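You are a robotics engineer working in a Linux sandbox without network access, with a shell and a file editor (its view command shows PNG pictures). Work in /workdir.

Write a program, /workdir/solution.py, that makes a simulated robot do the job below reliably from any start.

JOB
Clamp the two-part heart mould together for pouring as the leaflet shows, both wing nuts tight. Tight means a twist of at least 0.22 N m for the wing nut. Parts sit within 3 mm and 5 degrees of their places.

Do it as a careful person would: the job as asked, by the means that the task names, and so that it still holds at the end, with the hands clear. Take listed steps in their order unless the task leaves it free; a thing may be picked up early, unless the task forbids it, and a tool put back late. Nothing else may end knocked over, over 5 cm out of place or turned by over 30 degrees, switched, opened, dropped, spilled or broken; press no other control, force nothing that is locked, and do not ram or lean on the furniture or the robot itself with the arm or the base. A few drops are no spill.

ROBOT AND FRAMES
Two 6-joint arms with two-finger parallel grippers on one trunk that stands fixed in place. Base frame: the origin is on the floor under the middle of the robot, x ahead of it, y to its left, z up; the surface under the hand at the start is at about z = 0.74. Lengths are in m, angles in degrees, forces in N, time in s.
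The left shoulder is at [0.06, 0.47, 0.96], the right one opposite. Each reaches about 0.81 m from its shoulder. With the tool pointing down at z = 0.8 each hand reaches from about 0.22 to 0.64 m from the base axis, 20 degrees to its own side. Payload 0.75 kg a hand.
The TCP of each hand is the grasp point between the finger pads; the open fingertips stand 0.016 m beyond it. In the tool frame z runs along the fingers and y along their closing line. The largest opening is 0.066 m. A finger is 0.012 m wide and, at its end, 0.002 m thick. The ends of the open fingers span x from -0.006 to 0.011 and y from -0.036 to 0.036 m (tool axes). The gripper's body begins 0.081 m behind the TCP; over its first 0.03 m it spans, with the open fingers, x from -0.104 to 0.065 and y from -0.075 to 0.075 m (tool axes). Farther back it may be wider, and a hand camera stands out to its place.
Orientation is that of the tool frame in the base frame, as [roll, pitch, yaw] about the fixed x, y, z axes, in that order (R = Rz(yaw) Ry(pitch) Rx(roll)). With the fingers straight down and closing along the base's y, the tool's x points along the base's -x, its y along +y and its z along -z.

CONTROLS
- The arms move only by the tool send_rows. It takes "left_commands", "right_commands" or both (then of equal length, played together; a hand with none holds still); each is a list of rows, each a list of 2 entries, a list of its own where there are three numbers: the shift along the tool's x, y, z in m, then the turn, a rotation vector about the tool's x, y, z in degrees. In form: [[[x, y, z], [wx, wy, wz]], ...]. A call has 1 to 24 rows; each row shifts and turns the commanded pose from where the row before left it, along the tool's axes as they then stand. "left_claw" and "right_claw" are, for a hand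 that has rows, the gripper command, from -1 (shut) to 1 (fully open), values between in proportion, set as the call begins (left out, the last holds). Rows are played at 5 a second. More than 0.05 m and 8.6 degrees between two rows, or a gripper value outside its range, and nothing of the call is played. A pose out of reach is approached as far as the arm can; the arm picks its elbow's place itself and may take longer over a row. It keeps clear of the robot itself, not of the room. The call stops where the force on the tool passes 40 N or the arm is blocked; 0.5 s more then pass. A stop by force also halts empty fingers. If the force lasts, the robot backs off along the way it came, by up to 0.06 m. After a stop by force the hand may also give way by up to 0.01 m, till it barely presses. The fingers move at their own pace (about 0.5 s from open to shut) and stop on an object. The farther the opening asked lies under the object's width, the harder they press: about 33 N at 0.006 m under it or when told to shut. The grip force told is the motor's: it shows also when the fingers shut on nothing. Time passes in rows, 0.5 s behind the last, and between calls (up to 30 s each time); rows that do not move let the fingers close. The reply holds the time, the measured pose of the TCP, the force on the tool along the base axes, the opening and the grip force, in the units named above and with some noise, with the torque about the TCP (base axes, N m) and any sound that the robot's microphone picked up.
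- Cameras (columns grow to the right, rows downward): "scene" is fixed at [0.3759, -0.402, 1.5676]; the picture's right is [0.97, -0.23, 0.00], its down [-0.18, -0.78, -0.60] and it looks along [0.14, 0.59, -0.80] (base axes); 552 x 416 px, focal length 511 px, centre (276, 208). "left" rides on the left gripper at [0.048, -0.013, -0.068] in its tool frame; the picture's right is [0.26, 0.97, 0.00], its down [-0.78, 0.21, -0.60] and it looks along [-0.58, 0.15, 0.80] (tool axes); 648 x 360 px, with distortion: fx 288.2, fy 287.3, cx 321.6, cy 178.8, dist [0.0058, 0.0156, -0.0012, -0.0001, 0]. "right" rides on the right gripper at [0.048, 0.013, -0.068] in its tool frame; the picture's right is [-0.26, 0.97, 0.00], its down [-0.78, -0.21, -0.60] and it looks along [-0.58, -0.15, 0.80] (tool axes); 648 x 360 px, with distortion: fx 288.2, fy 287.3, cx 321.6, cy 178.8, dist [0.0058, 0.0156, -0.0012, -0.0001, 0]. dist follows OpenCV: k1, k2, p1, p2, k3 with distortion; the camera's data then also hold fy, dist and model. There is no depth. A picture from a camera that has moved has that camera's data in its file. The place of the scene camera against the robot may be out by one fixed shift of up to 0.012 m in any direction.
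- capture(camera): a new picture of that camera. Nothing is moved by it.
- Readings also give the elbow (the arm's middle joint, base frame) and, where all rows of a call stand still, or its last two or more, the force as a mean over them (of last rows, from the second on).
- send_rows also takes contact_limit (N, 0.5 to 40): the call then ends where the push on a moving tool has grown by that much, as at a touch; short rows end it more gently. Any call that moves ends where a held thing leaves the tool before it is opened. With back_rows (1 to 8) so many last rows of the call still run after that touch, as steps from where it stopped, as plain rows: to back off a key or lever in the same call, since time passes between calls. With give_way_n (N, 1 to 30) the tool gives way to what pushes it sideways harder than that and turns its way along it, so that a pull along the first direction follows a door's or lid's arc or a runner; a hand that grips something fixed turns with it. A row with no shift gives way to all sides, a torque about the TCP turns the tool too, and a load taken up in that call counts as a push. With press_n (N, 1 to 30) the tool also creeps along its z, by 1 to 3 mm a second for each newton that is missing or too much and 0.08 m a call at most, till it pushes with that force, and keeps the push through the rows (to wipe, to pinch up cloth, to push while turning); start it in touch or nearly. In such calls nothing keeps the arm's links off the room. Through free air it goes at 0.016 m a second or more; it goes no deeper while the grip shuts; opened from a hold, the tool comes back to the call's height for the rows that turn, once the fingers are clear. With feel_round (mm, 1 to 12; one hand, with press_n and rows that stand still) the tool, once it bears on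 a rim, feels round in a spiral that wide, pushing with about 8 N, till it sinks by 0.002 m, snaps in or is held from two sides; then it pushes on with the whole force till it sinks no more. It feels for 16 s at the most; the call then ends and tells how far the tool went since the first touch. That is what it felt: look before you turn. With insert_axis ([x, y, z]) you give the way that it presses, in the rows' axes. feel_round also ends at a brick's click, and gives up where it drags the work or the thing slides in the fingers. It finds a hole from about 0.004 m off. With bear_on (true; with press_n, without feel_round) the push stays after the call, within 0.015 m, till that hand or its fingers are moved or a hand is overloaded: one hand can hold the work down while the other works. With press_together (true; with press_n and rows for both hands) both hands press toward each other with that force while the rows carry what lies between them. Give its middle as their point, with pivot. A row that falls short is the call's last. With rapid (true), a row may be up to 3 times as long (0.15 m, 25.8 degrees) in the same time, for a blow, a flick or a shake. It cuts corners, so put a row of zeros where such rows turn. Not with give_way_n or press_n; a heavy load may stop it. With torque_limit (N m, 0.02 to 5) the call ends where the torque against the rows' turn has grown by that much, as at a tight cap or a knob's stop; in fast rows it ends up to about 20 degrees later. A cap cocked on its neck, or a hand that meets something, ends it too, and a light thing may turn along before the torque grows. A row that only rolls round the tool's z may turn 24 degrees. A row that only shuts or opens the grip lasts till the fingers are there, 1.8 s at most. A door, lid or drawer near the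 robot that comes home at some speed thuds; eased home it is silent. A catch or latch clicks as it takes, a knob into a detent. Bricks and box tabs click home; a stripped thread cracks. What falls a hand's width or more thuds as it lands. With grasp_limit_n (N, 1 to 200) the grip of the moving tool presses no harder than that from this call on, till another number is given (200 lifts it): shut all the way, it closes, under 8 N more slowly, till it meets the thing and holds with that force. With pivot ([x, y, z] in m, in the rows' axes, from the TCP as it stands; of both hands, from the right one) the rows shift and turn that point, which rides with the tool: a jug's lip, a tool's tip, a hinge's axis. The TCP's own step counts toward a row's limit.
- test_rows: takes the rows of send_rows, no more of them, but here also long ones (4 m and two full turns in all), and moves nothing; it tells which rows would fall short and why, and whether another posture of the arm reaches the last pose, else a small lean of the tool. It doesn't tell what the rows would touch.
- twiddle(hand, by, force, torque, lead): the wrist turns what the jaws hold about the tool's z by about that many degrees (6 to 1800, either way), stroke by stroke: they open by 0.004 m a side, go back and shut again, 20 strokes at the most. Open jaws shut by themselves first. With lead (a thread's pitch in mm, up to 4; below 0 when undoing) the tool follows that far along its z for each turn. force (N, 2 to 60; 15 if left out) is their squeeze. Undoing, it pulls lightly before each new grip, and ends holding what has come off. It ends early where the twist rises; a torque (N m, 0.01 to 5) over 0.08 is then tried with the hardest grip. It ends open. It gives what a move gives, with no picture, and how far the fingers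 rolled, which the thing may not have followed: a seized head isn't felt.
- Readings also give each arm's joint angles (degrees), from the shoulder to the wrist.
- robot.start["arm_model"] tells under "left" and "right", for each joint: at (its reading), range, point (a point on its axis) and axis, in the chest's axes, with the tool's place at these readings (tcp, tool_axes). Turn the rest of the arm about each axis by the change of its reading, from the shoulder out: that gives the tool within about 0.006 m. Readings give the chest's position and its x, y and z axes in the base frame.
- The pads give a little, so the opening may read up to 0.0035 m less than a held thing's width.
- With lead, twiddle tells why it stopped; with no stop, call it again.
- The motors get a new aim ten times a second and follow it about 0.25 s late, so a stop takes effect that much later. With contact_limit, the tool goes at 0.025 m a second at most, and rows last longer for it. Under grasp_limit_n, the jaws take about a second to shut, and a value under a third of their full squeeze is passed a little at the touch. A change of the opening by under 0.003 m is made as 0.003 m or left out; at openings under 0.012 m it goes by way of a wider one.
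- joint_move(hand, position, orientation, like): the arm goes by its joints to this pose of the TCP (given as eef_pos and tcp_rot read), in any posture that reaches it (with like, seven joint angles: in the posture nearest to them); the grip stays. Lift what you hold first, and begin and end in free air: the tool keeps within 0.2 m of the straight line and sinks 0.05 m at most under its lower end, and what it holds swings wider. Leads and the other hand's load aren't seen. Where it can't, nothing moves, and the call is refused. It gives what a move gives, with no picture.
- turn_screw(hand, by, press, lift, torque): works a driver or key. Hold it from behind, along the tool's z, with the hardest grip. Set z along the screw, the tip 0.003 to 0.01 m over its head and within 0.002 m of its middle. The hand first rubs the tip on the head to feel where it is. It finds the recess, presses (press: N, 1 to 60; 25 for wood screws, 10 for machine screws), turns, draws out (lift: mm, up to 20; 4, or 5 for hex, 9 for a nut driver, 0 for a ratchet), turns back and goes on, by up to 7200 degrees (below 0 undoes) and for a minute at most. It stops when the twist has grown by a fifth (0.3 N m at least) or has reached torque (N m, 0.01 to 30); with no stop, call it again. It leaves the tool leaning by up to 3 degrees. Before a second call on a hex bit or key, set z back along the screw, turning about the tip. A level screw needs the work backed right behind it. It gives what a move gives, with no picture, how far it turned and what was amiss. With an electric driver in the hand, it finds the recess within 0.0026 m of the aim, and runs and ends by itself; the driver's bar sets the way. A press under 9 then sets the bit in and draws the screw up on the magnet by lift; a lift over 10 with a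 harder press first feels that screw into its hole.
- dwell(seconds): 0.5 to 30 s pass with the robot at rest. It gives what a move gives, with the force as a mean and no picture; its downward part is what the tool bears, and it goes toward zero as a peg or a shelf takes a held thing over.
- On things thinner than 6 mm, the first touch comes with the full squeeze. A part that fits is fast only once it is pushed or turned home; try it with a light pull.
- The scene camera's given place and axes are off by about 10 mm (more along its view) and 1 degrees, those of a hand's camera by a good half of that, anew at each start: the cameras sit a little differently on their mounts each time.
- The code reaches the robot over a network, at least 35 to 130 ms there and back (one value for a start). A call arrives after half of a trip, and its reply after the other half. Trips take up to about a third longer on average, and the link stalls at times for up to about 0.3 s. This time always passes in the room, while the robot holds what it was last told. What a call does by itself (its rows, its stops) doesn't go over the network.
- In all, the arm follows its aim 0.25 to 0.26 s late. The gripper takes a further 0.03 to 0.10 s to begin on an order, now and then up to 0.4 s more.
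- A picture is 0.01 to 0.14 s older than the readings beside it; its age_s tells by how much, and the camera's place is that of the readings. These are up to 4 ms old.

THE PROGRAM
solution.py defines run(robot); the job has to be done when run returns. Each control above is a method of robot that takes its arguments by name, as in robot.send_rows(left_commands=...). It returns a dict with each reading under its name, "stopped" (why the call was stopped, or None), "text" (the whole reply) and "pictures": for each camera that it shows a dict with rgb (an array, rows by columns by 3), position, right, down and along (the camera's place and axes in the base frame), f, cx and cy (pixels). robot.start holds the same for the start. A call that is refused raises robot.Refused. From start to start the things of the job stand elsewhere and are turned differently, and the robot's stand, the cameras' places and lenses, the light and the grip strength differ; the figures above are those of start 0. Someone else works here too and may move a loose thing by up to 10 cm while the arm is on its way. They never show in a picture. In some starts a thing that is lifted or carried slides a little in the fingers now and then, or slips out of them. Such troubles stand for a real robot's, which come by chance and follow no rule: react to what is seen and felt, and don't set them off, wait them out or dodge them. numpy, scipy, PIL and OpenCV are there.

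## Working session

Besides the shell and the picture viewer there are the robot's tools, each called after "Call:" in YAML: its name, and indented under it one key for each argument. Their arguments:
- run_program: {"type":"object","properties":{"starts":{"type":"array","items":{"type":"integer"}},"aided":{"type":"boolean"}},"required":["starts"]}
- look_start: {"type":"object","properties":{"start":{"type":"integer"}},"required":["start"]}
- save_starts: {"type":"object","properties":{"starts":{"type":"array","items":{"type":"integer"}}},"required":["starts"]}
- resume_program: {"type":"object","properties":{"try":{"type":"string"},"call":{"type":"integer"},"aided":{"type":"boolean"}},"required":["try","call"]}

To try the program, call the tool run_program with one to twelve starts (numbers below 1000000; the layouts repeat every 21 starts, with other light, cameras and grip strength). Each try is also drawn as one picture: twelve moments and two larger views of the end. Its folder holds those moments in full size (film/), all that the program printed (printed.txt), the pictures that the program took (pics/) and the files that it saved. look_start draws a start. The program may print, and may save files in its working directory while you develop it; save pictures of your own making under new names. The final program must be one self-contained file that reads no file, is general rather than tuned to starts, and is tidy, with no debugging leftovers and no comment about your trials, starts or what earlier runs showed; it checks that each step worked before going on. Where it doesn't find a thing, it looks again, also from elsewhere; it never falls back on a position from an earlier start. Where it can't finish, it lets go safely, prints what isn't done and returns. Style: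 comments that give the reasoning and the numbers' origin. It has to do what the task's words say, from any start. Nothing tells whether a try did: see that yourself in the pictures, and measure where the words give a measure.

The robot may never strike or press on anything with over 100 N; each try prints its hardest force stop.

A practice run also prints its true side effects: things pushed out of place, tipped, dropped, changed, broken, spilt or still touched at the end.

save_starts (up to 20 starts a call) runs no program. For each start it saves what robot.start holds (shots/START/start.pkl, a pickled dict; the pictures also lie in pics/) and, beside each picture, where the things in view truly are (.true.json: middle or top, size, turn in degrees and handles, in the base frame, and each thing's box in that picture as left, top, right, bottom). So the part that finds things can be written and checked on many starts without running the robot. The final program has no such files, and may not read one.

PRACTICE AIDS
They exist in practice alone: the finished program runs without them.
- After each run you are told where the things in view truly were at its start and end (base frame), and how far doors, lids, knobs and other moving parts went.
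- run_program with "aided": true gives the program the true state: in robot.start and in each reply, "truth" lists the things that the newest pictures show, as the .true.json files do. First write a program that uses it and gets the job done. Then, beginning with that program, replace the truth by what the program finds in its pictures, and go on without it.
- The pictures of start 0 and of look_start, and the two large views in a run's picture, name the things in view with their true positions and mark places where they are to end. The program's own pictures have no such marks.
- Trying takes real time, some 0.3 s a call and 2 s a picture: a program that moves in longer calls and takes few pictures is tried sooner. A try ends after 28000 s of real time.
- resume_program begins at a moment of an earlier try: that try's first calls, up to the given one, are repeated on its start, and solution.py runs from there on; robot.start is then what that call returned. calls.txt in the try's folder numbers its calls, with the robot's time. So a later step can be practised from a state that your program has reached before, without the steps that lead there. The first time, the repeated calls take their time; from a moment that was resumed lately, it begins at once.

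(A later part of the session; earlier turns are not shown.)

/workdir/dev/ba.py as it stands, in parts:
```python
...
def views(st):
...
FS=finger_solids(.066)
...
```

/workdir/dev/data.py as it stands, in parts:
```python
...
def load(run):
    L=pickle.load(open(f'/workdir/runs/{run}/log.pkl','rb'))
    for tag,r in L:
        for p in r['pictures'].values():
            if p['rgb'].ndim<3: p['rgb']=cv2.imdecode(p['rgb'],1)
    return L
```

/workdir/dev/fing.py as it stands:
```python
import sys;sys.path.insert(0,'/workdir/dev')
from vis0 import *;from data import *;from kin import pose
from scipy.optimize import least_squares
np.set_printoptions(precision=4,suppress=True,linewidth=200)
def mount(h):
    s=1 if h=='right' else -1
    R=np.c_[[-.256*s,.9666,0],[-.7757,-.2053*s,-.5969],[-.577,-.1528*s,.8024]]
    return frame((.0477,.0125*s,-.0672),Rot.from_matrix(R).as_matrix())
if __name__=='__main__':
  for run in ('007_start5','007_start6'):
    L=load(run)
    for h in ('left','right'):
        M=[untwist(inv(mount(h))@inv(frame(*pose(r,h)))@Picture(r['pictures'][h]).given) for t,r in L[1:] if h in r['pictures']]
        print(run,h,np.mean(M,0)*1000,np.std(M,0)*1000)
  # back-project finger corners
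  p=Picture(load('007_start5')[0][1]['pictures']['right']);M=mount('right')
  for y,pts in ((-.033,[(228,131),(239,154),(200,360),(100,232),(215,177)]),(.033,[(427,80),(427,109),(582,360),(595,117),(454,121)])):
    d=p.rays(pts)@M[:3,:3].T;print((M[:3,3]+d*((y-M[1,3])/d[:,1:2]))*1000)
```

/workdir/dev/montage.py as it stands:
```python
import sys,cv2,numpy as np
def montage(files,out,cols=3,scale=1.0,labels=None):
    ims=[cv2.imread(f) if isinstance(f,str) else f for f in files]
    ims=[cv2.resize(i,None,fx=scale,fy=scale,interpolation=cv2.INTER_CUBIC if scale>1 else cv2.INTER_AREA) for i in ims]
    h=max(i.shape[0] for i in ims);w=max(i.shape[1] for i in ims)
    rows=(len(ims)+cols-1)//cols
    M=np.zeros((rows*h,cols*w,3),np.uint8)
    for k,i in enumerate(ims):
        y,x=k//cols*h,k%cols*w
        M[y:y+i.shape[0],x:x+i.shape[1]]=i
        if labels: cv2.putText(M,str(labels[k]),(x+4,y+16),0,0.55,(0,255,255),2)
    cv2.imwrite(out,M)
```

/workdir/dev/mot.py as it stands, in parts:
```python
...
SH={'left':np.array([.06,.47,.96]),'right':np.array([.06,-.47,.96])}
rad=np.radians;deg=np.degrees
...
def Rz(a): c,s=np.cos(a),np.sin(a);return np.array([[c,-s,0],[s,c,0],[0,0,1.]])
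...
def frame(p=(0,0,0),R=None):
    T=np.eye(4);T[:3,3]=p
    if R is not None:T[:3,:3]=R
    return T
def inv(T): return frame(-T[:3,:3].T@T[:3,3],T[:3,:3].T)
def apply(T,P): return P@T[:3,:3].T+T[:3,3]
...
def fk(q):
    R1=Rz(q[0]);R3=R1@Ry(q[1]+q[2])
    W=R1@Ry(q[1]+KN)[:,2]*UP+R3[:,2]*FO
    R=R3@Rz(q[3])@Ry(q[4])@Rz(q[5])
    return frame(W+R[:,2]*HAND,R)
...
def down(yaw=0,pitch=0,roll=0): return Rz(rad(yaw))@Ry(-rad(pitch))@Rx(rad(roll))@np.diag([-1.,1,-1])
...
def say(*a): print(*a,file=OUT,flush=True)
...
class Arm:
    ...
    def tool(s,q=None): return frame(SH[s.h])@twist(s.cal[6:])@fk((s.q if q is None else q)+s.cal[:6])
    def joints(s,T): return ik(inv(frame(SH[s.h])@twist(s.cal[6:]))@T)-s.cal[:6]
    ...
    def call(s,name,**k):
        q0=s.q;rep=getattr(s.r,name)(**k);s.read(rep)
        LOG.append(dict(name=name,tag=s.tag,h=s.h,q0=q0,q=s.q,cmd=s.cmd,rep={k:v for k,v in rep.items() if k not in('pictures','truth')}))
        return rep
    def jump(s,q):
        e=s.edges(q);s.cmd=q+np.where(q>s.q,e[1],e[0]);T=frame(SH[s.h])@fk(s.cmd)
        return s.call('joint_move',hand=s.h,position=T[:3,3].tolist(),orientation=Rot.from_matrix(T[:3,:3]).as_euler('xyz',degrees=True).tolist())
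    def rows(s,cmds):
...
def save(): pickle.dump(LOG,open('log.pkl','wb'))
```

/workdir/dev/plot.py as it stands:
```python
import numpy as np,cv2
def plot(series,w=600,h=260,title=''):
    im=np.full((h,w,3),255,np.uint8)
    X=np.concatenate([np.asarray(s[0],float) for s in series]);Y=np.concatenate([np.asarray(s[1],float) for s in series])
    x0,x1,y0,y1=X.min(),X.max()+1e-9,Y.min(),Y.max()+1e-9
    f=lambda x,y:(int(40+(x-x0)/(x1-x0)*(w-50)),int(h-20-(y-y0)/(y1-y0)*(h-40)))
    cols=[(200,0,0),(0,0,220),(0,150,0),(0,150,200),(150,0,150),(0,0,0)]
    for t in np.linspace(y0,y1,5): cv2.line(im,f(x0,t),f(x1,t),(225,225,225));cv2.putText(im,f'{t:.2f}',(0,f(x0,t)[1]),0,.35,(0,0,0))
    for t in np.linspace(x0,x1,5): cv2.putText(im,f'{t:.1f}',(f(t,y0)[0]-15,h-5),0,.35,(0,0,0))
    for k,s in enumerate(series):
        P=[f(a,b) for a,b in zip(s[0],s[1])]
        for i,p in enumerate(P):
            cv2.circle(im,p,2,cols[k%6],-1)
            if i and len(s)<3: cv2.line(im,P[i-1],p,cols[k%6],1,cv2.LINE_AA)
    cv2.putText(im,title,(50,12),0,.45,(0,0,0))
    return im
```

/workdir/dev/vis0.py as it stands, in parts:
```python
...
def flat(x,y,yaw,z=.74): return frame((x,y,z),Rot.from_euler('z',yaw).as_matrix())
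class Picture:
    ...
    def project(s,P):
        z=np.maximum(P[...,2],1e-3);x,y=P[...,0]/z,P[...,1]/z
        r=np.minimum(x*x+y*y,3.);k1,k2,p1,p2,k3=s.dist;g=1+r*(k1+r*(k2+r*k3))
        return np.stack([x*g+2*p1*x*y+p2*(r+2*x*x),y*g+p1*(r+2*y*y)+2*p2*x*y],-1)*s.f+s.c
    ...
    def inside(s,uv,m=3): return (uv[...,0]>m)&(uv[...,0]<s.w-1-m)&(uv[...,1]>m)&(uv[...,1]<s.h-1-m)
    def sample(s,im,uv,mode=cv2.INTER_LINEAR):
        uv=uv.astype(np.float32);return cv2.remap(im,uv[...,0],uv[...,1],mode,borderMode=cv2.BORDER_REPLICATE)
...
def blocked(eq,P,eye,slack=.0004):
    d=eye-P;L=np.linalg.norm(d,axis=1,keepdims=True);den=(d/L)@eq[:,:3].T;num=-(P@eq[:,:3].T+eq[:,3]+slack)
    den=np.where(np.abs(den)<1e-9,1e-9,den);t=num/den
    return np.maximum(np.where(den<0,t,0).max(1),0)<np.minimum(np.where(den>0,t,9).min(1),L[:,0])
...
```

Call:
run_program:
  starts: [5]
  aided: true

```text
start 5: the program ran to its end; ended at 154 s after 153 calls; force stops 0; side effects: none; picture: runs/009_start5/film.png
truly, at the start (base frame, m): clamp base middle [0.404, 0.005, 0.774], turned 32.0 degrees; pink mould half middle [0.317, 0.217, 0.75], turned 80.0 degrees; core pin middle [0.562, -0.143, 0.765], turned -102.0 degrees; core pin middle [0.554, -0.183, 0.765], turned -102.0 degrees; blue mould half middle [0.446, 0.295, 0.749], turned 67.0 degrees; clamp bar middle [0.594, 0.045, 0.756], turned -93.0 degrees; pouring funnel middle [0.289, -0.246, 0.765], turned 37.0 degrees; wing nut middle [0.635, -0.105, 0.748], turned 95.0 degrees; wing nut middle [0.57, -0.324, 0.748], turned 21.0 degrees; parts block middle [0.553, -0.188, 0.75], turned -102.0 degrees; clamp bar rest middle [0.594, 0.045, 0.746], turned -93.0 degrees
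truly, at the end (base frame, m): clamp base middle [0.404, 0.005, 0.774], turned 32.0 degrees; pink mould half middle [0.317, 0.217, 0.75], turned 80.0 degrees; core pin middle [0.562, -0.143, 0.765], turned -102.0 degrees; core pin middle [0.554, -0.183, 0.765], turned -102.0 degrees; blue mould half middle [0.446, 0.295, 0.749], turned 67.0 degrees; clamp bar middle [0.594, 0.045, 0.756], turned -93.0 degrees; pouring funnel middle [0.289, -0.246, 0.765], turned 37.0 degrees; wing nut middle [0.635, -0.105, 0.748], turned 95.0 degrees; wing nut middle [0.57, -0.324, 0.748], turned 21.0 degrees; parts block middle [0.553, -0.188, 0.75], turned -102.0 degrees; clamp bar rest middle [0.594, 0.045, 0.746], turned -93.0 degrees; heart mould leaflet middle [0.784, -0.025, 0.873], turned -94.0 degrees
```

```bash
cd /workdir/dev; cat > fr3.py <<'EOF'
import pickle,numpy as np,glob
from plot import plot
from montage import montage
deg=np.degrees
L=pickle.load(open(sorted(glob.glob('/workdir/runs/*/log.pkl'))[-1],'rb'))[1:]
C=deg([l['cmd'] for l in L]);Q=deg([l['q'] for l in L]);n=np.arange(len(L))
montage([plot([(n,C[:,j]-C[0,j]),(n,Q[:,j]-C[0,j])],title=f'J{j+1}',h=420,w=900) for j in range(6)],'/workdir/view/a.png',2)
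EOF
python3 fr3.py
```

```text
(no output)
```

View /workdir/view/a.png

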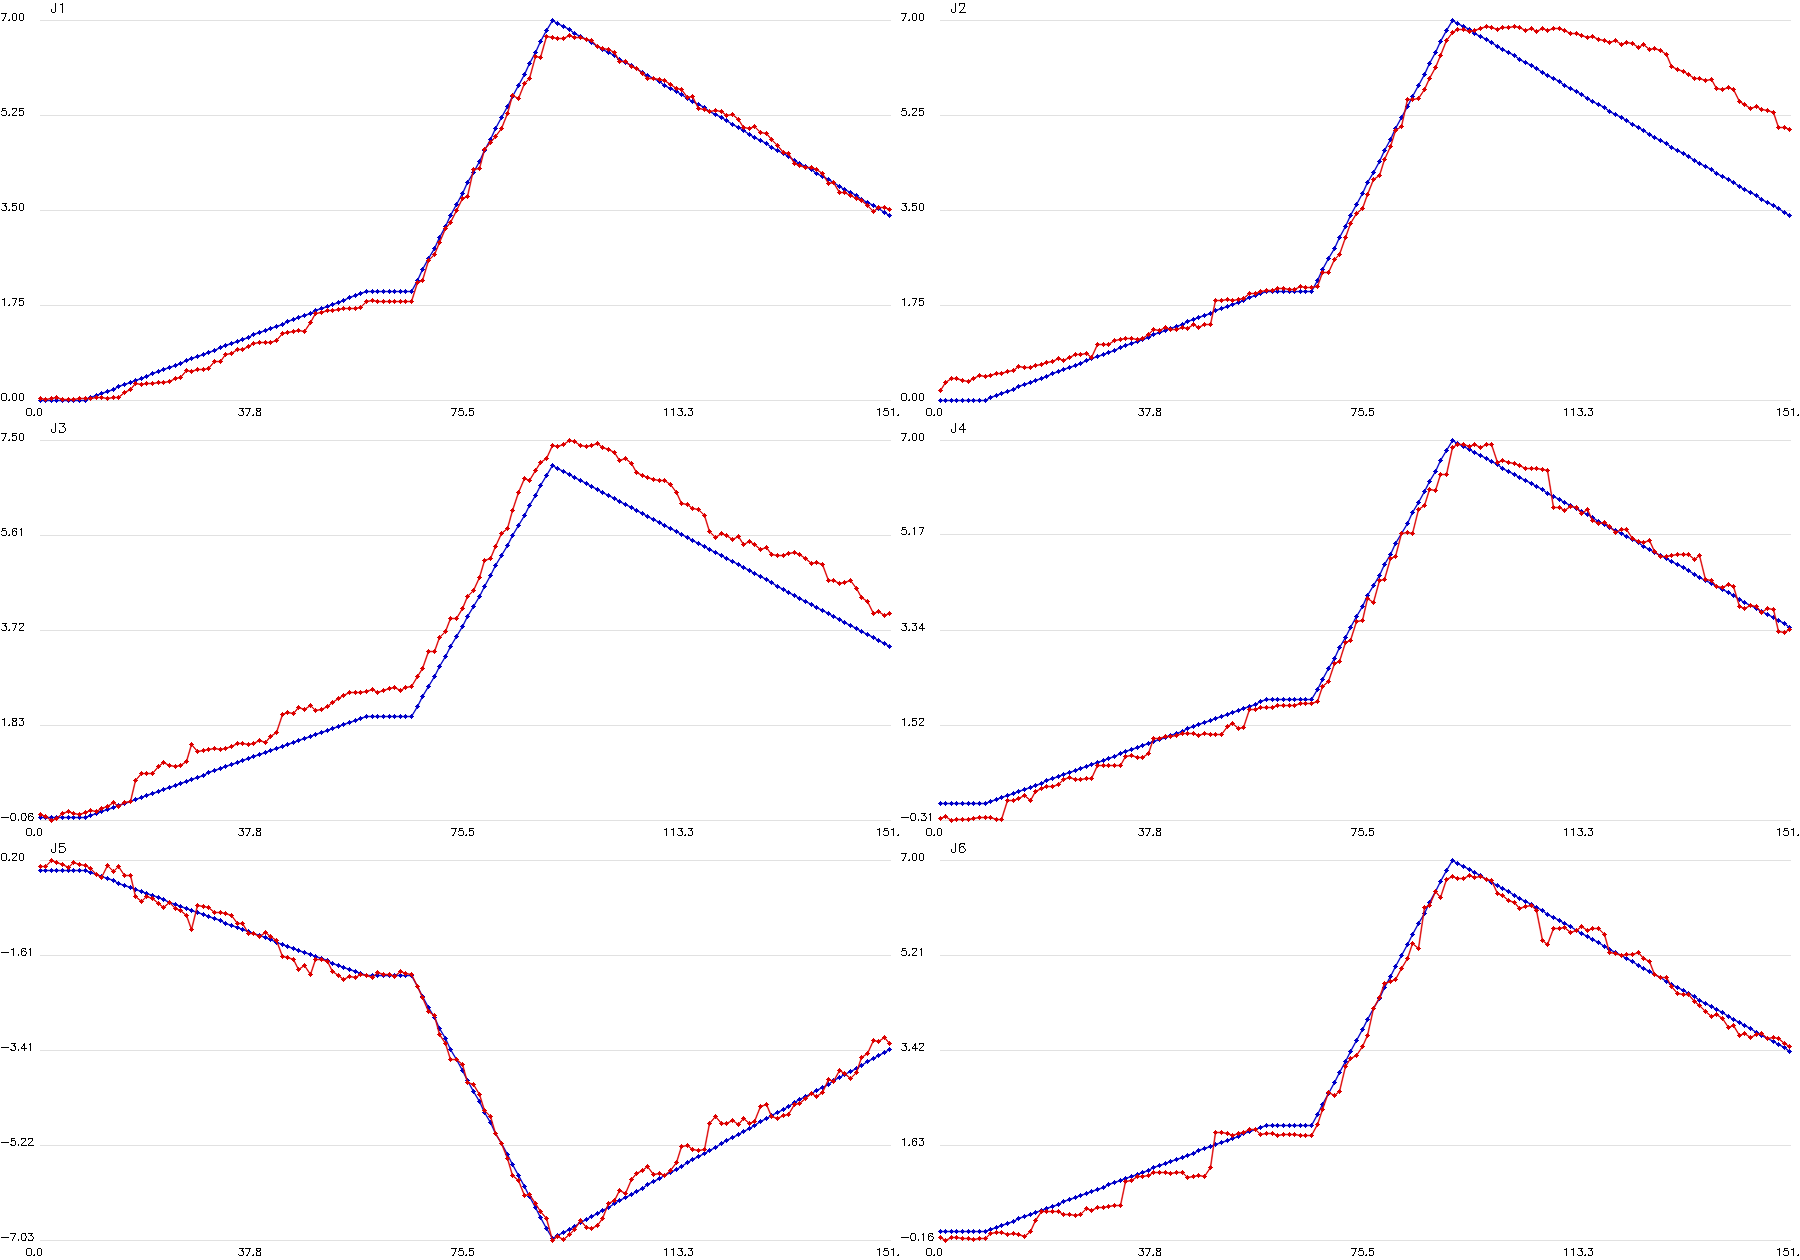

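```bash
cd /workdir/dev; cat > fr4.py <<'EOF'
from mot import *
import glob
from plot import plot
from montage import montage
L=pickle.load(open(sorted(glob.glob('/workdir/runs/*/log.pkl'))[-1],'rb'))[1:]
C=deg([l['cmd'] for l in L]);Q=deg([l['q'] for l in L]);n=np.arange(len(L))
JA=np.array([l['rep']['right_joint angles'] for l in L])[:,[0,1,3,4,5,6]]
JA=JA*np.sign((JA[80]-JA[0])*(Q[80]-Q[0]));JA+=np.median(Q-JA,0)
def jac(q):
    T=fk(q);return np.array([np.r_[(fk(q+d)[:3,3]-T[:3,3]),Rot.from_matrix(fk(q+d)[:3,:3]@T[:3,:3].T).as_rotvec()]/1e-6 for d in np.eye(6)*1e-6]).T
tau=np.array([jac(l['q']).T@np.r_[l['rep']['right_contact_force'],l['rep']['right_ft_torque']] for l in L])
print(L[5]['rep']['text'])
montage([plot([(n,(C-Q)[:,j]),(n,(C-JA)[:,j]),(n,-deg(tau[:,j]/[200,265,227,30,37,10][j]))],title=f'J{j+1}',h=380,w=900) for j in range(6)],'/workdir/view/a.png',2)
EOF
python3 fr4.py
```

```text
t: 7.5
left_eef_pos: [0.28, 0.0724, 1.0738]
left_tcp_rot: [179.1, -0.3, 179.8]
left_contact_force: [-0.6, 1.6, -0.2]
left_mean force: [-1.17, 2.36, -1.24]
left_ft_torque: [-0.07, 0.02, 0.0]
left_grip_width: 0.066
left_grip_force: 0.1
left_joint angles: [61.1, 20.9, 0.0, 58.7, -0.1, 101.4, 60.9]
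left_elbow: [0.1388, 0.3281, 1.2191]
right_eef_pos: [0.3923, -0.1792, 0.8811]
right_tcp_rot: [178.6, -3.7, -160.7]
right_contact_force: [-0.6, -0.2, 2.1]
right_mean force: [-0.19, 0.01, 2.72]
right_ft_torque: [-0.17, 0.1, 0.07]
right_grip_width: 0.066
right_grip_force: 0.0
right_joint angles: [40.0, 24.9, 0.0, 90.2, 2.9, 68.0, 19.6]
right_elbow: [0.1979, -0.3542, 1.2069]
right joints allow a turn about the tool's z of: [150.0, -190.0]
chest position: [-0.0001, 0.0001, 0.9599]
chest axes: [[1.0, 0.0, 0.0], [0.0, 1.0, 0.0], [0.0, 0.0, 1.0]]
```

View /workdir/view/a.png

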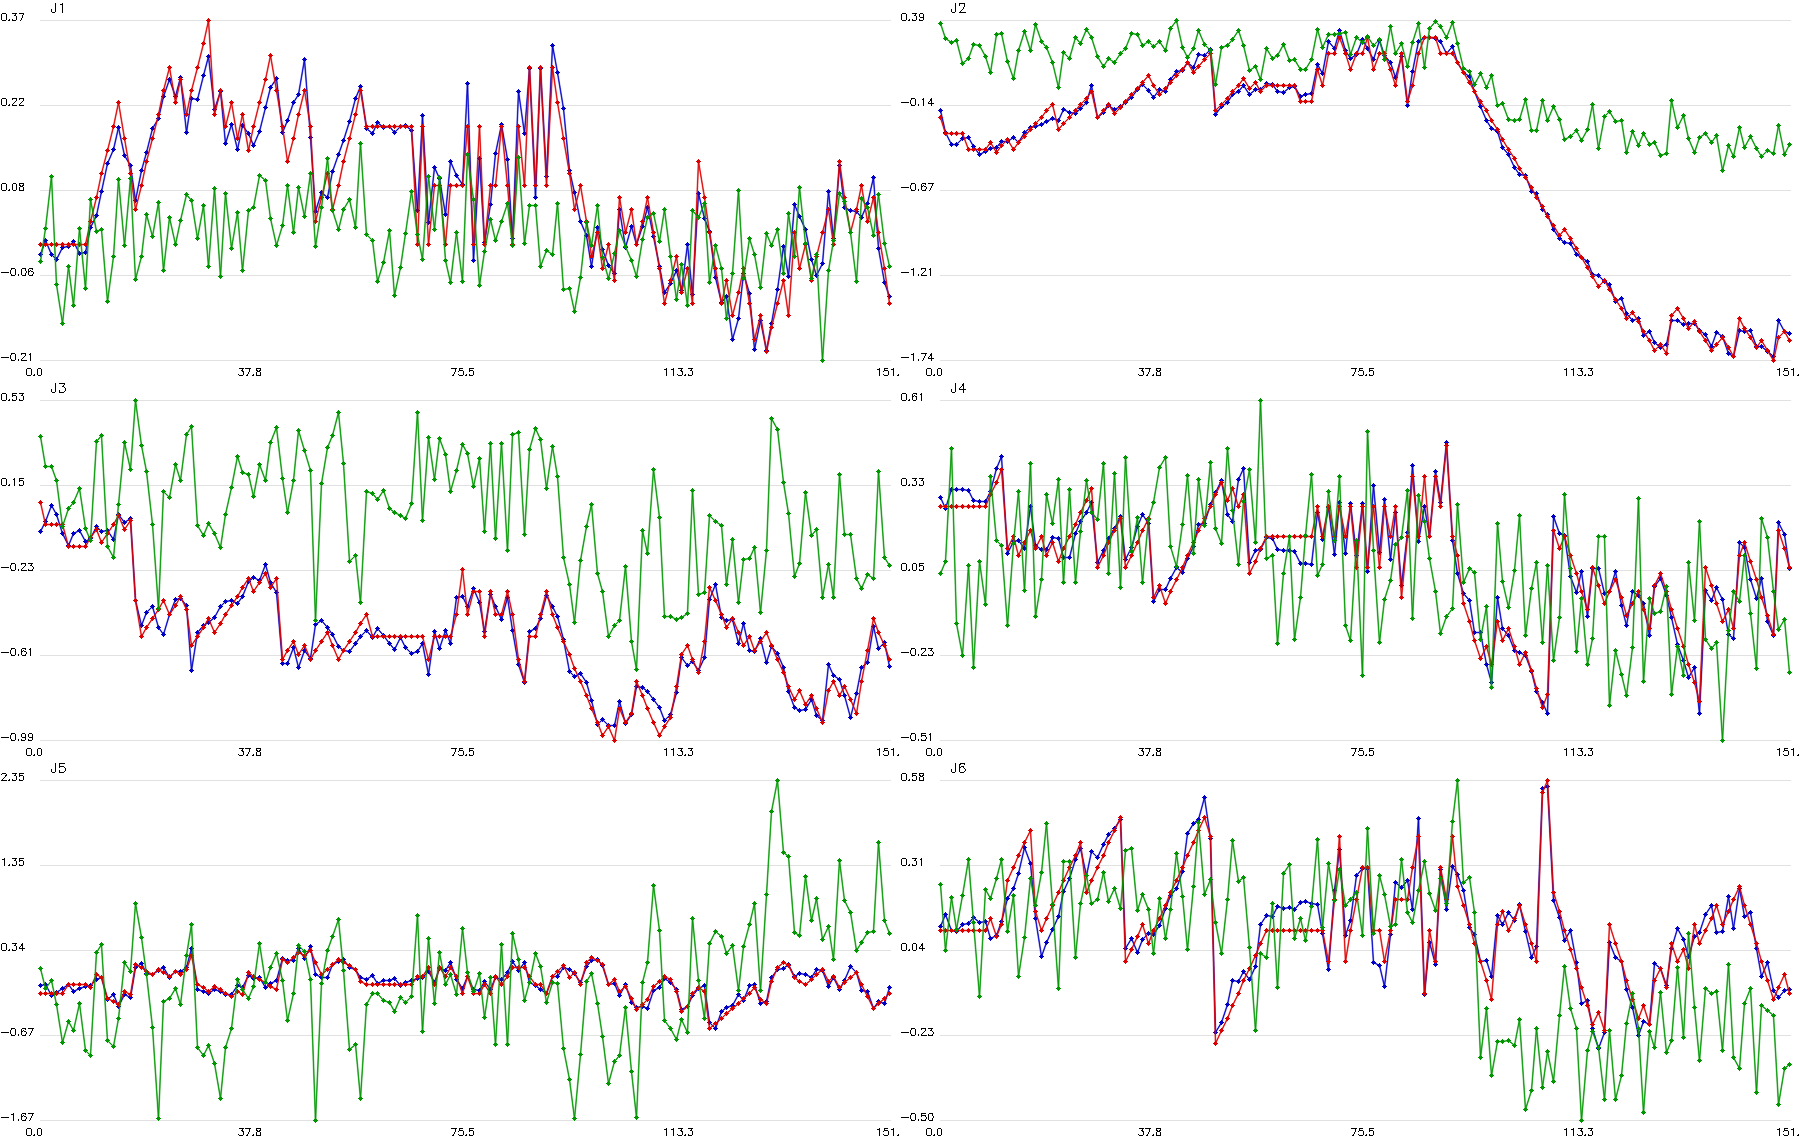

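```bash
cd /workdir/dev; cat > fr5.py <<'EOF'
from mot import *
import glob
from plot import plot
from montage import montage
L=pickle.load(open(sorted(glob.glob('/workdir/runs/*/log.pkl'))[-1],'rb'))[1:]
n=np.arange(len(L))
E=np.array([np.r_[(fk(l['q'])[:3,3]-fk(l['cmd'])[:3,3])@Rz(l['q'][0])*1000,deg(Rot.from_matrix(fk(l['q'])[:3,:3]@fk(l['cmd'])[:3,:3].T).as_rotvec())@Rz(l['q'][0])] for l in L])
montage([plot([(n,E[:,j])],title=['radial','tangential','z','rx','ry','rz'][j],h=300,w=800) for j in range(6)],'/workdir/view/a.png',2)
EOF
python3 fr5.py
```

```text
(no output)
```

View /workdir/view/a.png

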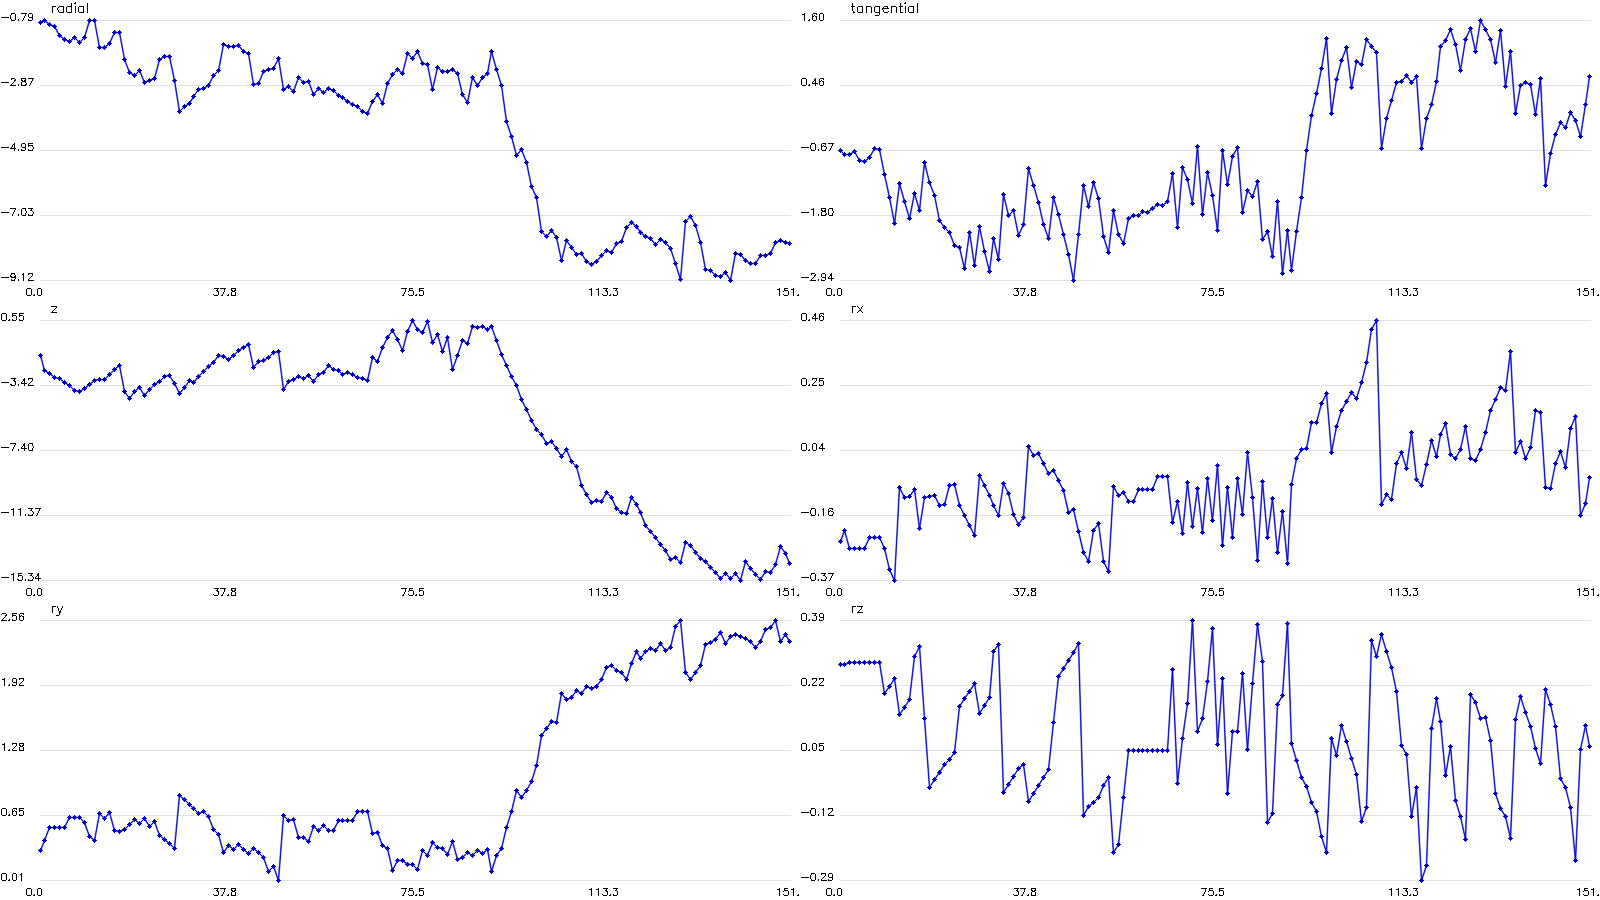

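```bash
cd /workdir/dev; cat > e_rep.py <<'EOF'
def rawq(a,qs,tag='',**k):
    a.tag=tag;rows=a.rows(qs);a.cmd=rows[-1][1];a.call('send_rows',**{a.h+'_commands':[r for r,c in rows]},**k)
def run(robot):
    rng=np.random.default_rng(1)
    try:
        a=Arm(robot,'right');p=np.array([.42,-.17,.86]) if robot.start['left_eef_pos'][0]<.3 else np.array([.48,-.1,.86]);R=down(20)
        a.jump(a.joints(frame(p+[0,0,.05],R)))
        for mode in ('vert','slow','joint','jointfast','diag','tiny','same'):
            E=[]
            for i in range(12):
                c=p+np.r_[rng.normal(size=3)*.0015]*(mode!='same');J=lambda dz,d=(0,0,0):a.joints(frame(c+[0,0,dz]+d,R));q=J(0)
                s=rad([1,0,0,1,0,1])
                if mode in('vert','same'): qs=[J(.035),J(.035),J(.024),J(.016),J(.008),q,q]
                elif mode=='slow': qs=[J(.035),J(.035)]+[J(z) for z in np.arange(.024,-.001,-.002)]+[q]
                elif mode=='joint': qs=[J(.035)-s*1.5,J(.035)-s*1.5,J(.024)-s*.75,J(.016),J(.008),q,q]
                elif mode=='jointfast': qs=[J(.035)-s*1.5,J(.035)-s*1.5,J(.018)-s*1.5,q,q]
                elif mode=='diag': qs=[J(.035)-s*1.5,J(.035)-s*1.5]+[J(z)-s*z*50 for z in np.arange(.024,-.001,-.004)]+[q]
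                elif mode=='tiny': qs=[J(.035)-s*1.5,J(.035)-s*1.5,J(.024)-s*.75,J(.016),J(.008),J(.004),J(.002),J(.001),q,q]
                rawq(a,qs,mode);A=a.tool();E.append(np.r_[(A[:3,3]-c)@Rz(q[0])*1000,deg(q-a.q)])
            E=np.array(E)[1:];say(mode,'mean',E.mean(0),'\n     sd',E.std(0))
    finally: save()
EOF
cat mot.py e_rep.py > ../solution.py
```

```text
(no output)
```

Call:
run_program:
  starts: [5,0]
  aided: true

```text
start 5: the program ran to its end; ended at 201 s after 85 calls; force stops 0; side effects: none; picture: runs/010_start5/film.png
truly, at the start (base frame, m): clamp base middle [0.404, 0.005, 0.774], turned 32.0 degrees; pink mould half middle [0.317, 0.217, 0.75], turned 80.0 degrees; core pin middle [0.562, -0.143, 0.765], turned -102.0 degrees; core pin middle [0.554, -0.183, 0.765], turned -102.0 degrees; blue mould half middle [0.446, 0.295, 0.749], turned 67.0 degrees; clamp bar middle [0.594, 0.045, 0.756], turned -93.0 degrees; pouring funnel middle [0.289, -0.246, 0.765], turned 37.0 degrees; wing nut middle [0.635, -0.105, 0.748], turned 95.0 degrees; wing nut middle [0.57, -0.324, 0.748], turned 21.0 degrees; parts block middle [0.553, -0.188, 0.75], turned -102.0 degrees; clamp bar rest middle [0.594, 0.045, 0.746], turned -93.0 degrees
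truly, at the end (base frame, m): clamp base middle [0.404, 0.005, 0.774], turned 32.0 degrees; pink mould half middle [0.317, 0.217, 0.75], turned 80.0 degrees; core pin middle [0.562, -0.143, 0.765], turned -102.0 degrees; core pin middle [0.554, -0.183, 0.765], turned -102.0 degrees; blue mould half middle [0.446, 0.295, 0.749], turned 67.0 degrees; clamp bar middle [0.594, 0.045, 0.756], turned -93.0 degrees; pouring funnel middle [0.289, -0.246, 0.765], turned 37.0 degrees; wing nut middle [0.635, -0.105, 0.748], turned 95.0 degrees; wing nut middle [0.57, -0.324, 0.748], turned 21.0 degrees; parts block middle [0.553, -0.188, 0.75], turned -102.0 degrees; clamp bar rest middle [0.594, 0.045, 0.746], turned -93.0 degrees; heart mould leaflet middle [0.784, -0.025, 0.873], turned -94.0 degrees

start 0: the program ran to its end; ended at 199 s after 85 calls; force stops 0; side effects: none; picture: runs/010_start0/film.png
truly, at the start (base frame, m): clamp base middle [0.487, 0.135, 0.774], turned -87.0 degrees; pink mould half middle [0.378, 0.087, 0.75], turned 82.0 degrees; core pin middle [0.553, -0.101, 0.765], turned -107.0 degrees; core pin middle [0.541, -0.139, 0.765], turned -107.0 degrees; blue mould half middle [0.559, 0.323, 0.749], turned 8.0 degrees; clamp bar middle [0.589, 0.068, 0.756], turned -93.0 degrees; pouring funnel middle [0.425, -0.075, 0.765], turned 125.0 degrees; wing nut middle [0.352, -0.028, 0.748], turned -154.0 degrees; wing nut middle [0.645, -0.176, 0.748], turned 172.0 degrees; parts block middle [0.54, -0.144, 0.75], turned -107.0 degrees; clamp bar rest middle [0.589, 0.068, 0.746], turned -93.0 degrees
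truly, at the end (base frame, m): clamp base middle [0.487, 0.135, 0.774], turned -87.0 degrees; pink mould half middle [0.378, 0.087, 0.75], turned 82.0 degrees; core pin middle [0.553, -0.101, 0.765], turned -107.0 degrees; core pin middle [0.541, -0.139, 0.765], turned -107.0 degrees; blue mould half middle [0.559, 0.323, 0.749], turned 8.0 degrees; clamp bar middle [0.589, 0.068, 0.756], turned -93.0 degrees; pouring funnel middle [0.425, -0.075, 0.765], turned 125.0 degrees; wing nut middle [0.645, -0.176, 0.748], turned 172.0 degrees; parts block middle [0.54, -0.144, 0.75], turned -107.0 degrees; clamp bar rest middle [0.589, 0.068, 0.746], turned -93.0 degrees; heart mould leaflet middle [0.817, 0.107, 0.873], turned -85.0 degrees
```

```bash
cd /workdir; cat runs/010_start*/out.txt
```

```text
vert mean [-2.    0.2  -5.29 -0.02 -0.6   0.11 -0.01 -0.4  -0.08] 
     sd [0.41 0.91 1.03 0.09 0.12 0.22 0.03 0.16 0.08]
slow mean [-2.   -0.35 -5.62  0.04 -0.66  0.16 -0.01 -0.43 -0.03] 
     sd [0.69 0.4  1.56 0.04 0.12 0.25 0.02 0.12 0.05]
joint mean [-2.46 -0.53 -5.49  0.01 -0.38 -0.35  0.12 -0.06  0.03] 
     sd [0.54 0.78 1.72 0.08 0.13 0.24 0.1  0.19 0.11]
jointfast mean [-2.4   0.41 -5.32 -0.12 -0.37 -0.34  0.22 -0.06  0.06] 
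     sd [1.27 0.88 2.22 0.09 0.23 0.52 0.09 0.32 0.11]
diag mean [-2.46 -2.39 -5.88  0.21 -0.51 -0.18  0.09 -0.21  0.21] 
     sd [0.57 0.57 1.3  0.06 0.16 0.3  0.08 0.25 0.1 ]
tiny mean [-3.16 -0.65 -7.45  0.1  -0.41 -0.67 -0.09  0.17  0.14] 
     sd [0.79 0.61 1.56 0.06 0.12 0.3  0.1  0.21 0.2 ]
same mean [-2.44  0.14 -7.23  0.04 -0.46 -0.53 -0.17  0.22  0.08] 
     sd [0.79 0.1  1.37 0.01 0.11 0.3  0.03 0.15 0.01]
vert mean [-1.04 -0.29 -2.13  0.06 -0.28  0.04 -0.07 -0.22  0.19] 
     sd [0.72 0.94 0.55 0.11 0.14 0.25 0.02 0.16 0.11]
slow mean [-1.41  0.09 -1.82  0.02 -0.21 -0.03 -0.08 -0.25  0.15] 
     sd [0.55 0.63 0.42 0.08 0.1  0.17 0.02 0.09 0.08]
joint mean [-0.8  -0.78 -1.54  0.03 -0.26  0.13  0.17 -0.3   0.09] 
     sd [0.45 0.87 0.65 0.12 0.12 0.21 0.12 0.26 0.19]
jointfast mean [-2.3  -0.43 -0.17 -0.05  0.09 -0.19  0.26 -0.39  0.01] 
     sd [1.07 1.18 0.99 0.13 0.2  0.36 0.11 0.29 0.16]
diag mean [-1.68 -0.12 -1.84 -0.01 -0.21 -0.04  0.08 -0.31 -0.12] 
     sd [0.56 0.44 0.45 0.08 0.11 0.19 0.17 0.14 0.22]
tiny mean [-1.66  0.88 -2.28 -0.11 -0.22 -0.11 -0.   -0.19 -0.09] 
     sd [0.35 0.71 0.71 0.1  0.12 0.19 0.08 0.2  0.16]
same mean [-1.33  1.12 -1.95 -0.13 -0.26  0.03 -0.03 -0.31  0.02] 
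     sd [0.63 0.49 0.75 0.07 0.12 0.21 0.05 0.16 0.09]
```

```bash
cd /workdir/dev; cat > e_rep2.py <<'EOF'
def run(robot):
    try:
        a=Arm(robot,'right');p=np.array([.42,-.17,.88]);R=down(20)
        for mode,k in (('jm',{}),('give',dict(give_way_n=30)),('contact',dict(contact_limit=30)),('rapid',dict(rapid=True)),('plain',{})):
            a.jump(a.joints(frame(p+[0,0,.03],R)));a.jump(a.joints(frame(p,R)));T=frame(SH['right'])@fk(a.cmd);a.tag=mode
            u=Rz(a.q[0])@[.0003,.0003,0]
            for i in range(36):
                T=frame(T[:3,3]+u,T[:3,:3]);a.cmd=a.joints(T)
                if mode=='jm': a.call('joint_move',hand=a.h,position=T[:3,3].tolist(),orientation=Rot.from_matrix(T[:3,:3]).as_euler('xyz',degrees=True).tolist())
                else: a.call('send_rows',right_commands=[[(T[:3,:3].T@u).tolist(),[0,0,0]]],**k)
            say(mode,a.rep['t'],a.rep['stopped']);a.tag=''
    finally: save()
EOF
cat mot.py e_rep2.py > ../solution.py; cat > fr6.py <<'EOF'
from mot import *
import glob
from plot import plot
from montage import montage
L0=pickle.load(open(sorted(glob.glob('/workdir/runs/*/log.pkl'))[-1],'rb'));ims=[]
for m in ('jm','give','contact','rapid','plain'):
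    L=[l for l in L0 if l['tag']==m];n=np.arange(len(L))
    E=np.array([(fk(l['q'])[:3,3]-fk(L[0]['cmd'])[:3,3])@Rz(L[0]['q'][0])*1000 for l in L])
    ims.append(plot([(n,E[:,j]) for j in range(3)]+[(n,n*.3)],title=m,h=400,w=600))
montage(ims,'/workdir/view/a.png',3)
EOF
```

```text
(no output)
```

Call:
run_program:
  starts: [5]
  aided: true

```text
start 5: the program ran to its end; ended at 154 s after 190 calls; force stops 0; side effects: none; picture: runs/011_start5/film.png
truly, at the start (base frame, m): clamp base middle [0.404, 0.005, 0.774], turned 32.0 degrees; pink mould half middle [0.317, 0.217, 0.75], turned 80.0 degrees; core pin middle [0.562, -0.143, 0.765], turned -102.0 degrees; core pin middle [0.554, -0.183, 0.765], turned -102.0 degrees; blue mould half middle [0.446, 0.295, 0.749], turned 67.0 degrees; clamp bar middle [0.594, 0.045, 0.756], turned -93.0 degrees; pouring funnel middle [0.289, -0.246, 0.765], turned 37.0 degrees; wing nut middle [0.635, -0.105, 0.748], turned 95.0 degrees; wing nut middle [0.57, -0.324, 0.748], turned 21.0 degrees; parts block middle [0.553, -0.188, 0.75], turned -102.0 degrees; clamp bar rest middle [0.594, 0.045, 0.746], turned -93.0 degrees
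truly, at the end (base frame, m): clamp base middle [0.404, 0.005, 0.774], turned 32.0 degrees; pink mould half middle [0.317, 0.217, 0.75], turned 80.0 degrees; core pin middle [0.562, -0.143, 0.765], turned -102.0 degrees; core pin middle [0.554, -0.183, 0.765], turned -102.0 degrees; blue mould half middle [0.446, 0.295, 0.749], turned 67.0 degrees; clamp bar middle [0.594, 0.045, 0.756], turned -93.0 degrees; pouring funnel middle [0.289, -0.246, 0.765], turned 37.0 degrees; wing nut middle [0.635, -0.105, 0.748], turned 95.0 degrees; wing nut middle [0.57, -0.324, 0.748], turned 21.0 degrees; parts block middle [0.553, -0.188, 0.75], turned -102.0 degrees; clamp bar rest middle [0.594, 0.045, 0.746], turned -93.0 degrees; heart mould leaflet middle [0.784, -0.025, 0.873], turned -94.0 degrees
```

```bash
cd /workdir/dev; python3 fr6.py; cat ../runs/011*/out.txt
```

```text
jm 30.8 None
give 61.7 None
contact 92.3 None
rapid 122.9 None
plain 153.6 None
```

View /workdir/view/a.png

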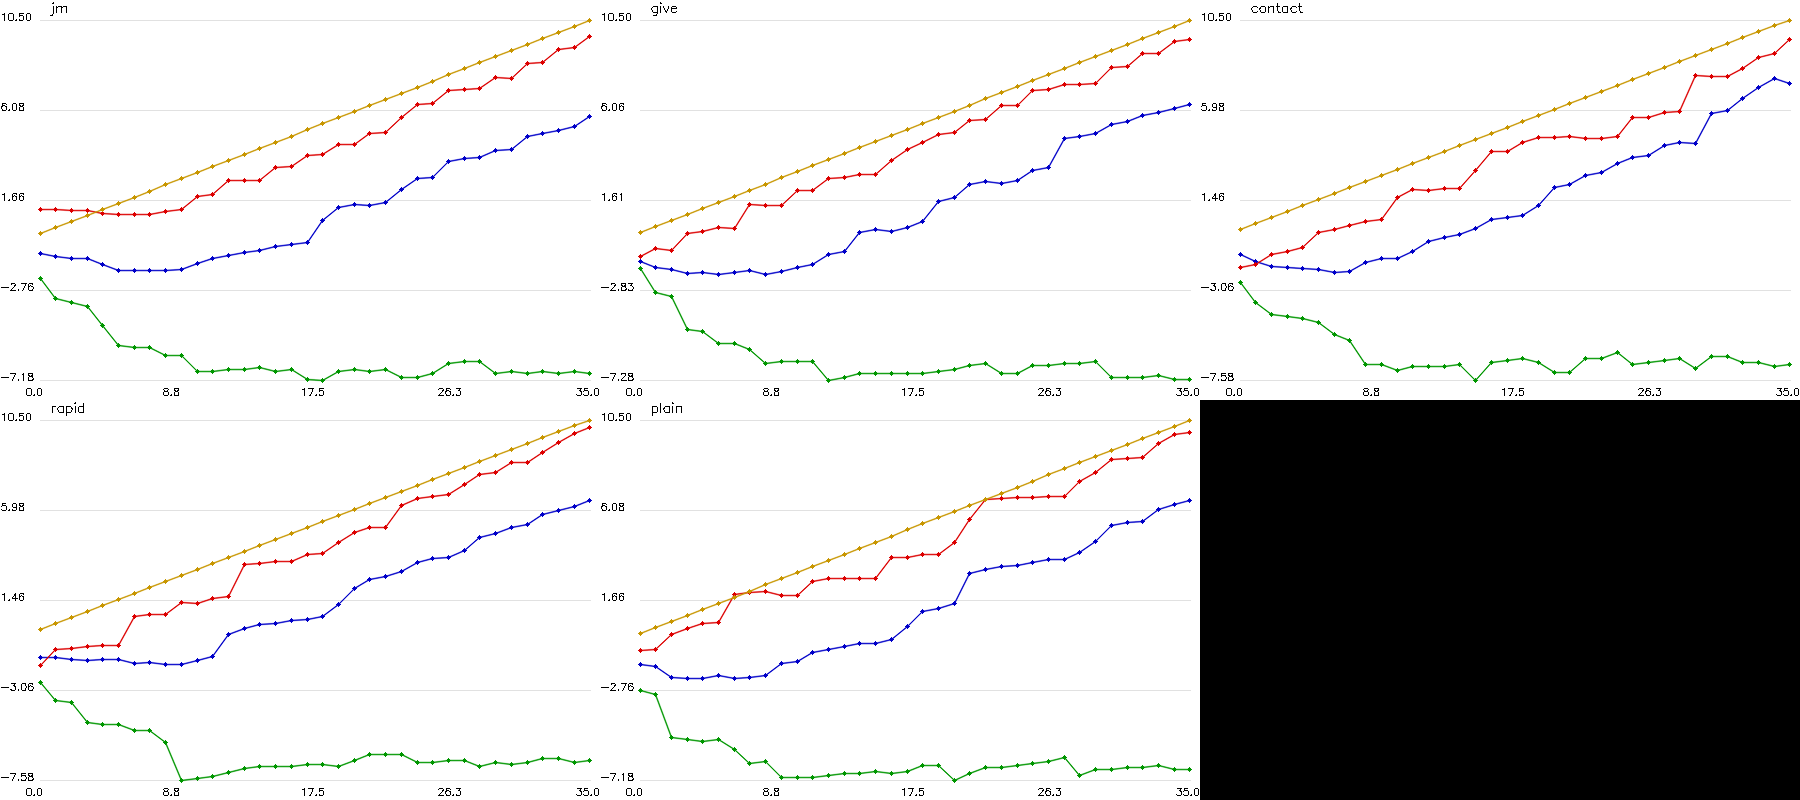

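```bash
cd /workdir/dev
cat > nutv.py <<'EOF'
from ba import *
OBJ,VV=pickle.load(open('ba.pkl','rb'))
ims=[];lab=[]
for st in (0,1,5,6,9,10):
    L=load(f'007_start{st}');N={tuple(t['centre']):t for g,r in L for t in r['truth'] if t['name']=='wing nut'}
    obj,V=views(st)
    for v in V:
        if v['tag']!='wing nut': continue
        for c,t in N.items():
            C=apply(inv(v['T']),np.array(c));u=v['pic'].project(C)
            if C[2]<.21 and v['pic'].inside(u,60) and abs(u[0]-330)<70:
                s=C[2]/288*4500/4.0
                M=np.array([[1/s/5.5,0,u[0]-110/s/5.5],[0,1/s/5.5,u[1]-110/s/5.5]])
                im=cv2.warpAffine(v['pic'].rgb[...,::-1].astype(np.uint8),M,(220,220),flags=cv2.INTER_CUBIC|cv2.WARP_INVERSE_MAP)
                a=np.radians(t['yaw']);w=v['pic'].project(apply(inv(v['T']),np.array(c)+[.02*np.cos(a),.02*np.sin(a),0]));d=(w-u)/np.linalg.norm(w-u)
                cv2.arrowedLine(im,(190,30),tuple((np.array([190,30])+d*25).astype(int)),(0,0,255),2)
                ims.append(im);lab.append(f"{st} {t['yaw']:.0f}")
print(len(ims));montage(ims[:32],'/workdir/view/a.png',8,labels=lab)
EOF
python3 nutv.py; python3 -c "
import json
L=json.load(open('layouts.json'))
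import collections
print(type(L))
S=collections.Counter()
for k,v in (L.items() if isinstance(L,dict) else enumerate(L)):
    for t in v:
        if t['name'] in('wing nut','pouring funnel'): S[t['name'],tuple(t['size']),t['tilt'],t['centre'][2],tuple(t['foot_top_z'])]+=1
print(S)"
```

```text
14
<class 'dict'>
Counter({('wing nut', (0.039, 0.017, 0.021), 90, 0.748, (0.74, 0.757)): 42, ('pouring funnel', (0.048, 0.048, 0.05), 0, 0.765, (0.74, 0.79)): 21})
```

View /workdir/view/a.png

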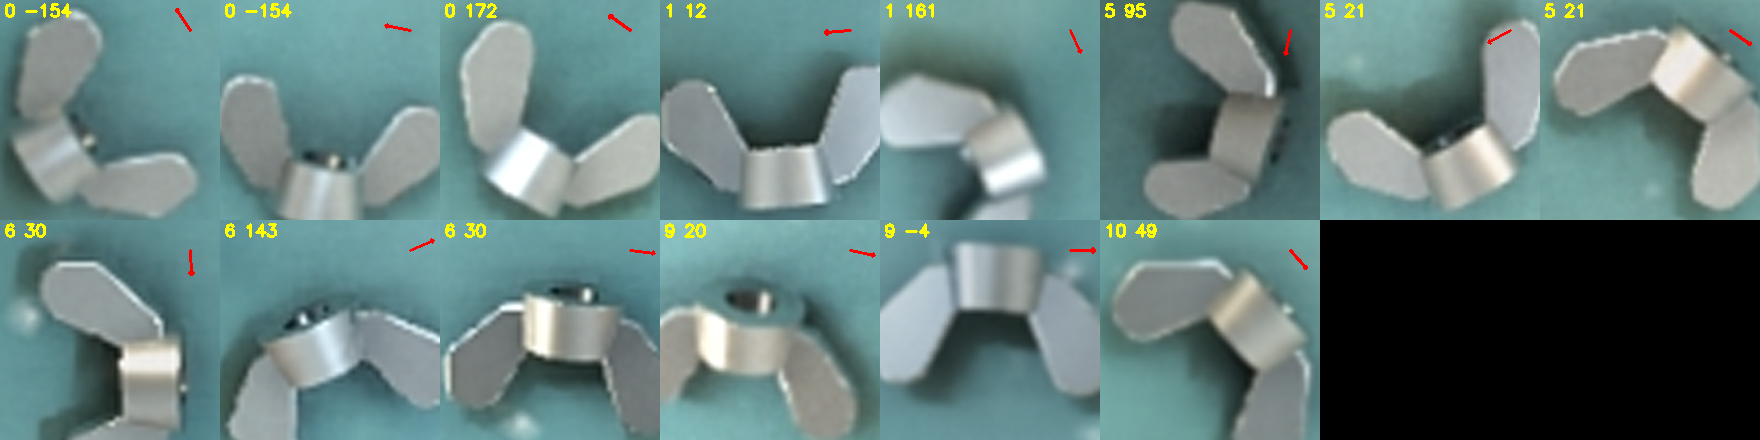

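```bash
cd /workdir/dev; cat > nutv2.py <<'EOF'
from ba import *
OBJ,VV=pickle.load(open('ba.pkl','rb'))
ims=[];lab=[];NV=[]
for st in (0,1,5,6,9,10):
    L=load(f'007_start{st}');N={tuple(t['centre']):t for g,r in L for t in r['truth'] if t['name']=='wing nut'}
    obj,V=views(st)
    for v in V:
        W=[w for w in VV if np.allclose(w['given'],v['given'])]
        if not W or W[0]['inl']<.7 or W[0]['N']<200: continue
        T=W[0]['T']
        for c,t in N.items():
            C=apply(inv(T),np.array(c));u=v['pic'].project(C)
            if 0<C[2] and np.linalg.norm(C)<.27 and v['pic'].inside(u,40) and not any(blocked(eq,apply(v['M'],C[None]),v['M'][:3,3],-.006)[0] for eq in FS):
                To=flat(c[0],c[1],np.radians(t['yaw']),.748)@frame((0,.0105,0),Rot.from_euler('x',90,degrees=True).as_matrix())
                X,Z=np.meshgrid(np.arange(-240,240)*1e-4,np.arange(260,-50,-1)*1e-4)
                U=v['pic'].project(apply(inv(T)@To,np.stack([X,X*0+.0013,Z],-1)))
                im=v['pic'].sample(v['pic'].rgb,U,cv2.INTER_CUBIC).clip(0,255).astype(np.uint8)[...,::-1].copy()
                for x in range(40,480,50):
                    for z in range(10,310,50): cv2.circle(im,(x,z),1,(0,0,255),-1)
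                e=apply(inv(To),T[:3,3]);e/=np.linalg.norm(e)
                ims.append((-e[1],im,f"{st} {e.round(1)}"));NV.append((st,c,t['yaw'],T,v['M'],v['pic']))
ims.sort(key=lambda x:x[0]);print(len(ims));montage([i[1] for i in ims[:12]],'/workdir/view/a.png',4,labels=[i[2] for i in ims])
EOF
python3 nutv2.py
```

```text
45
```

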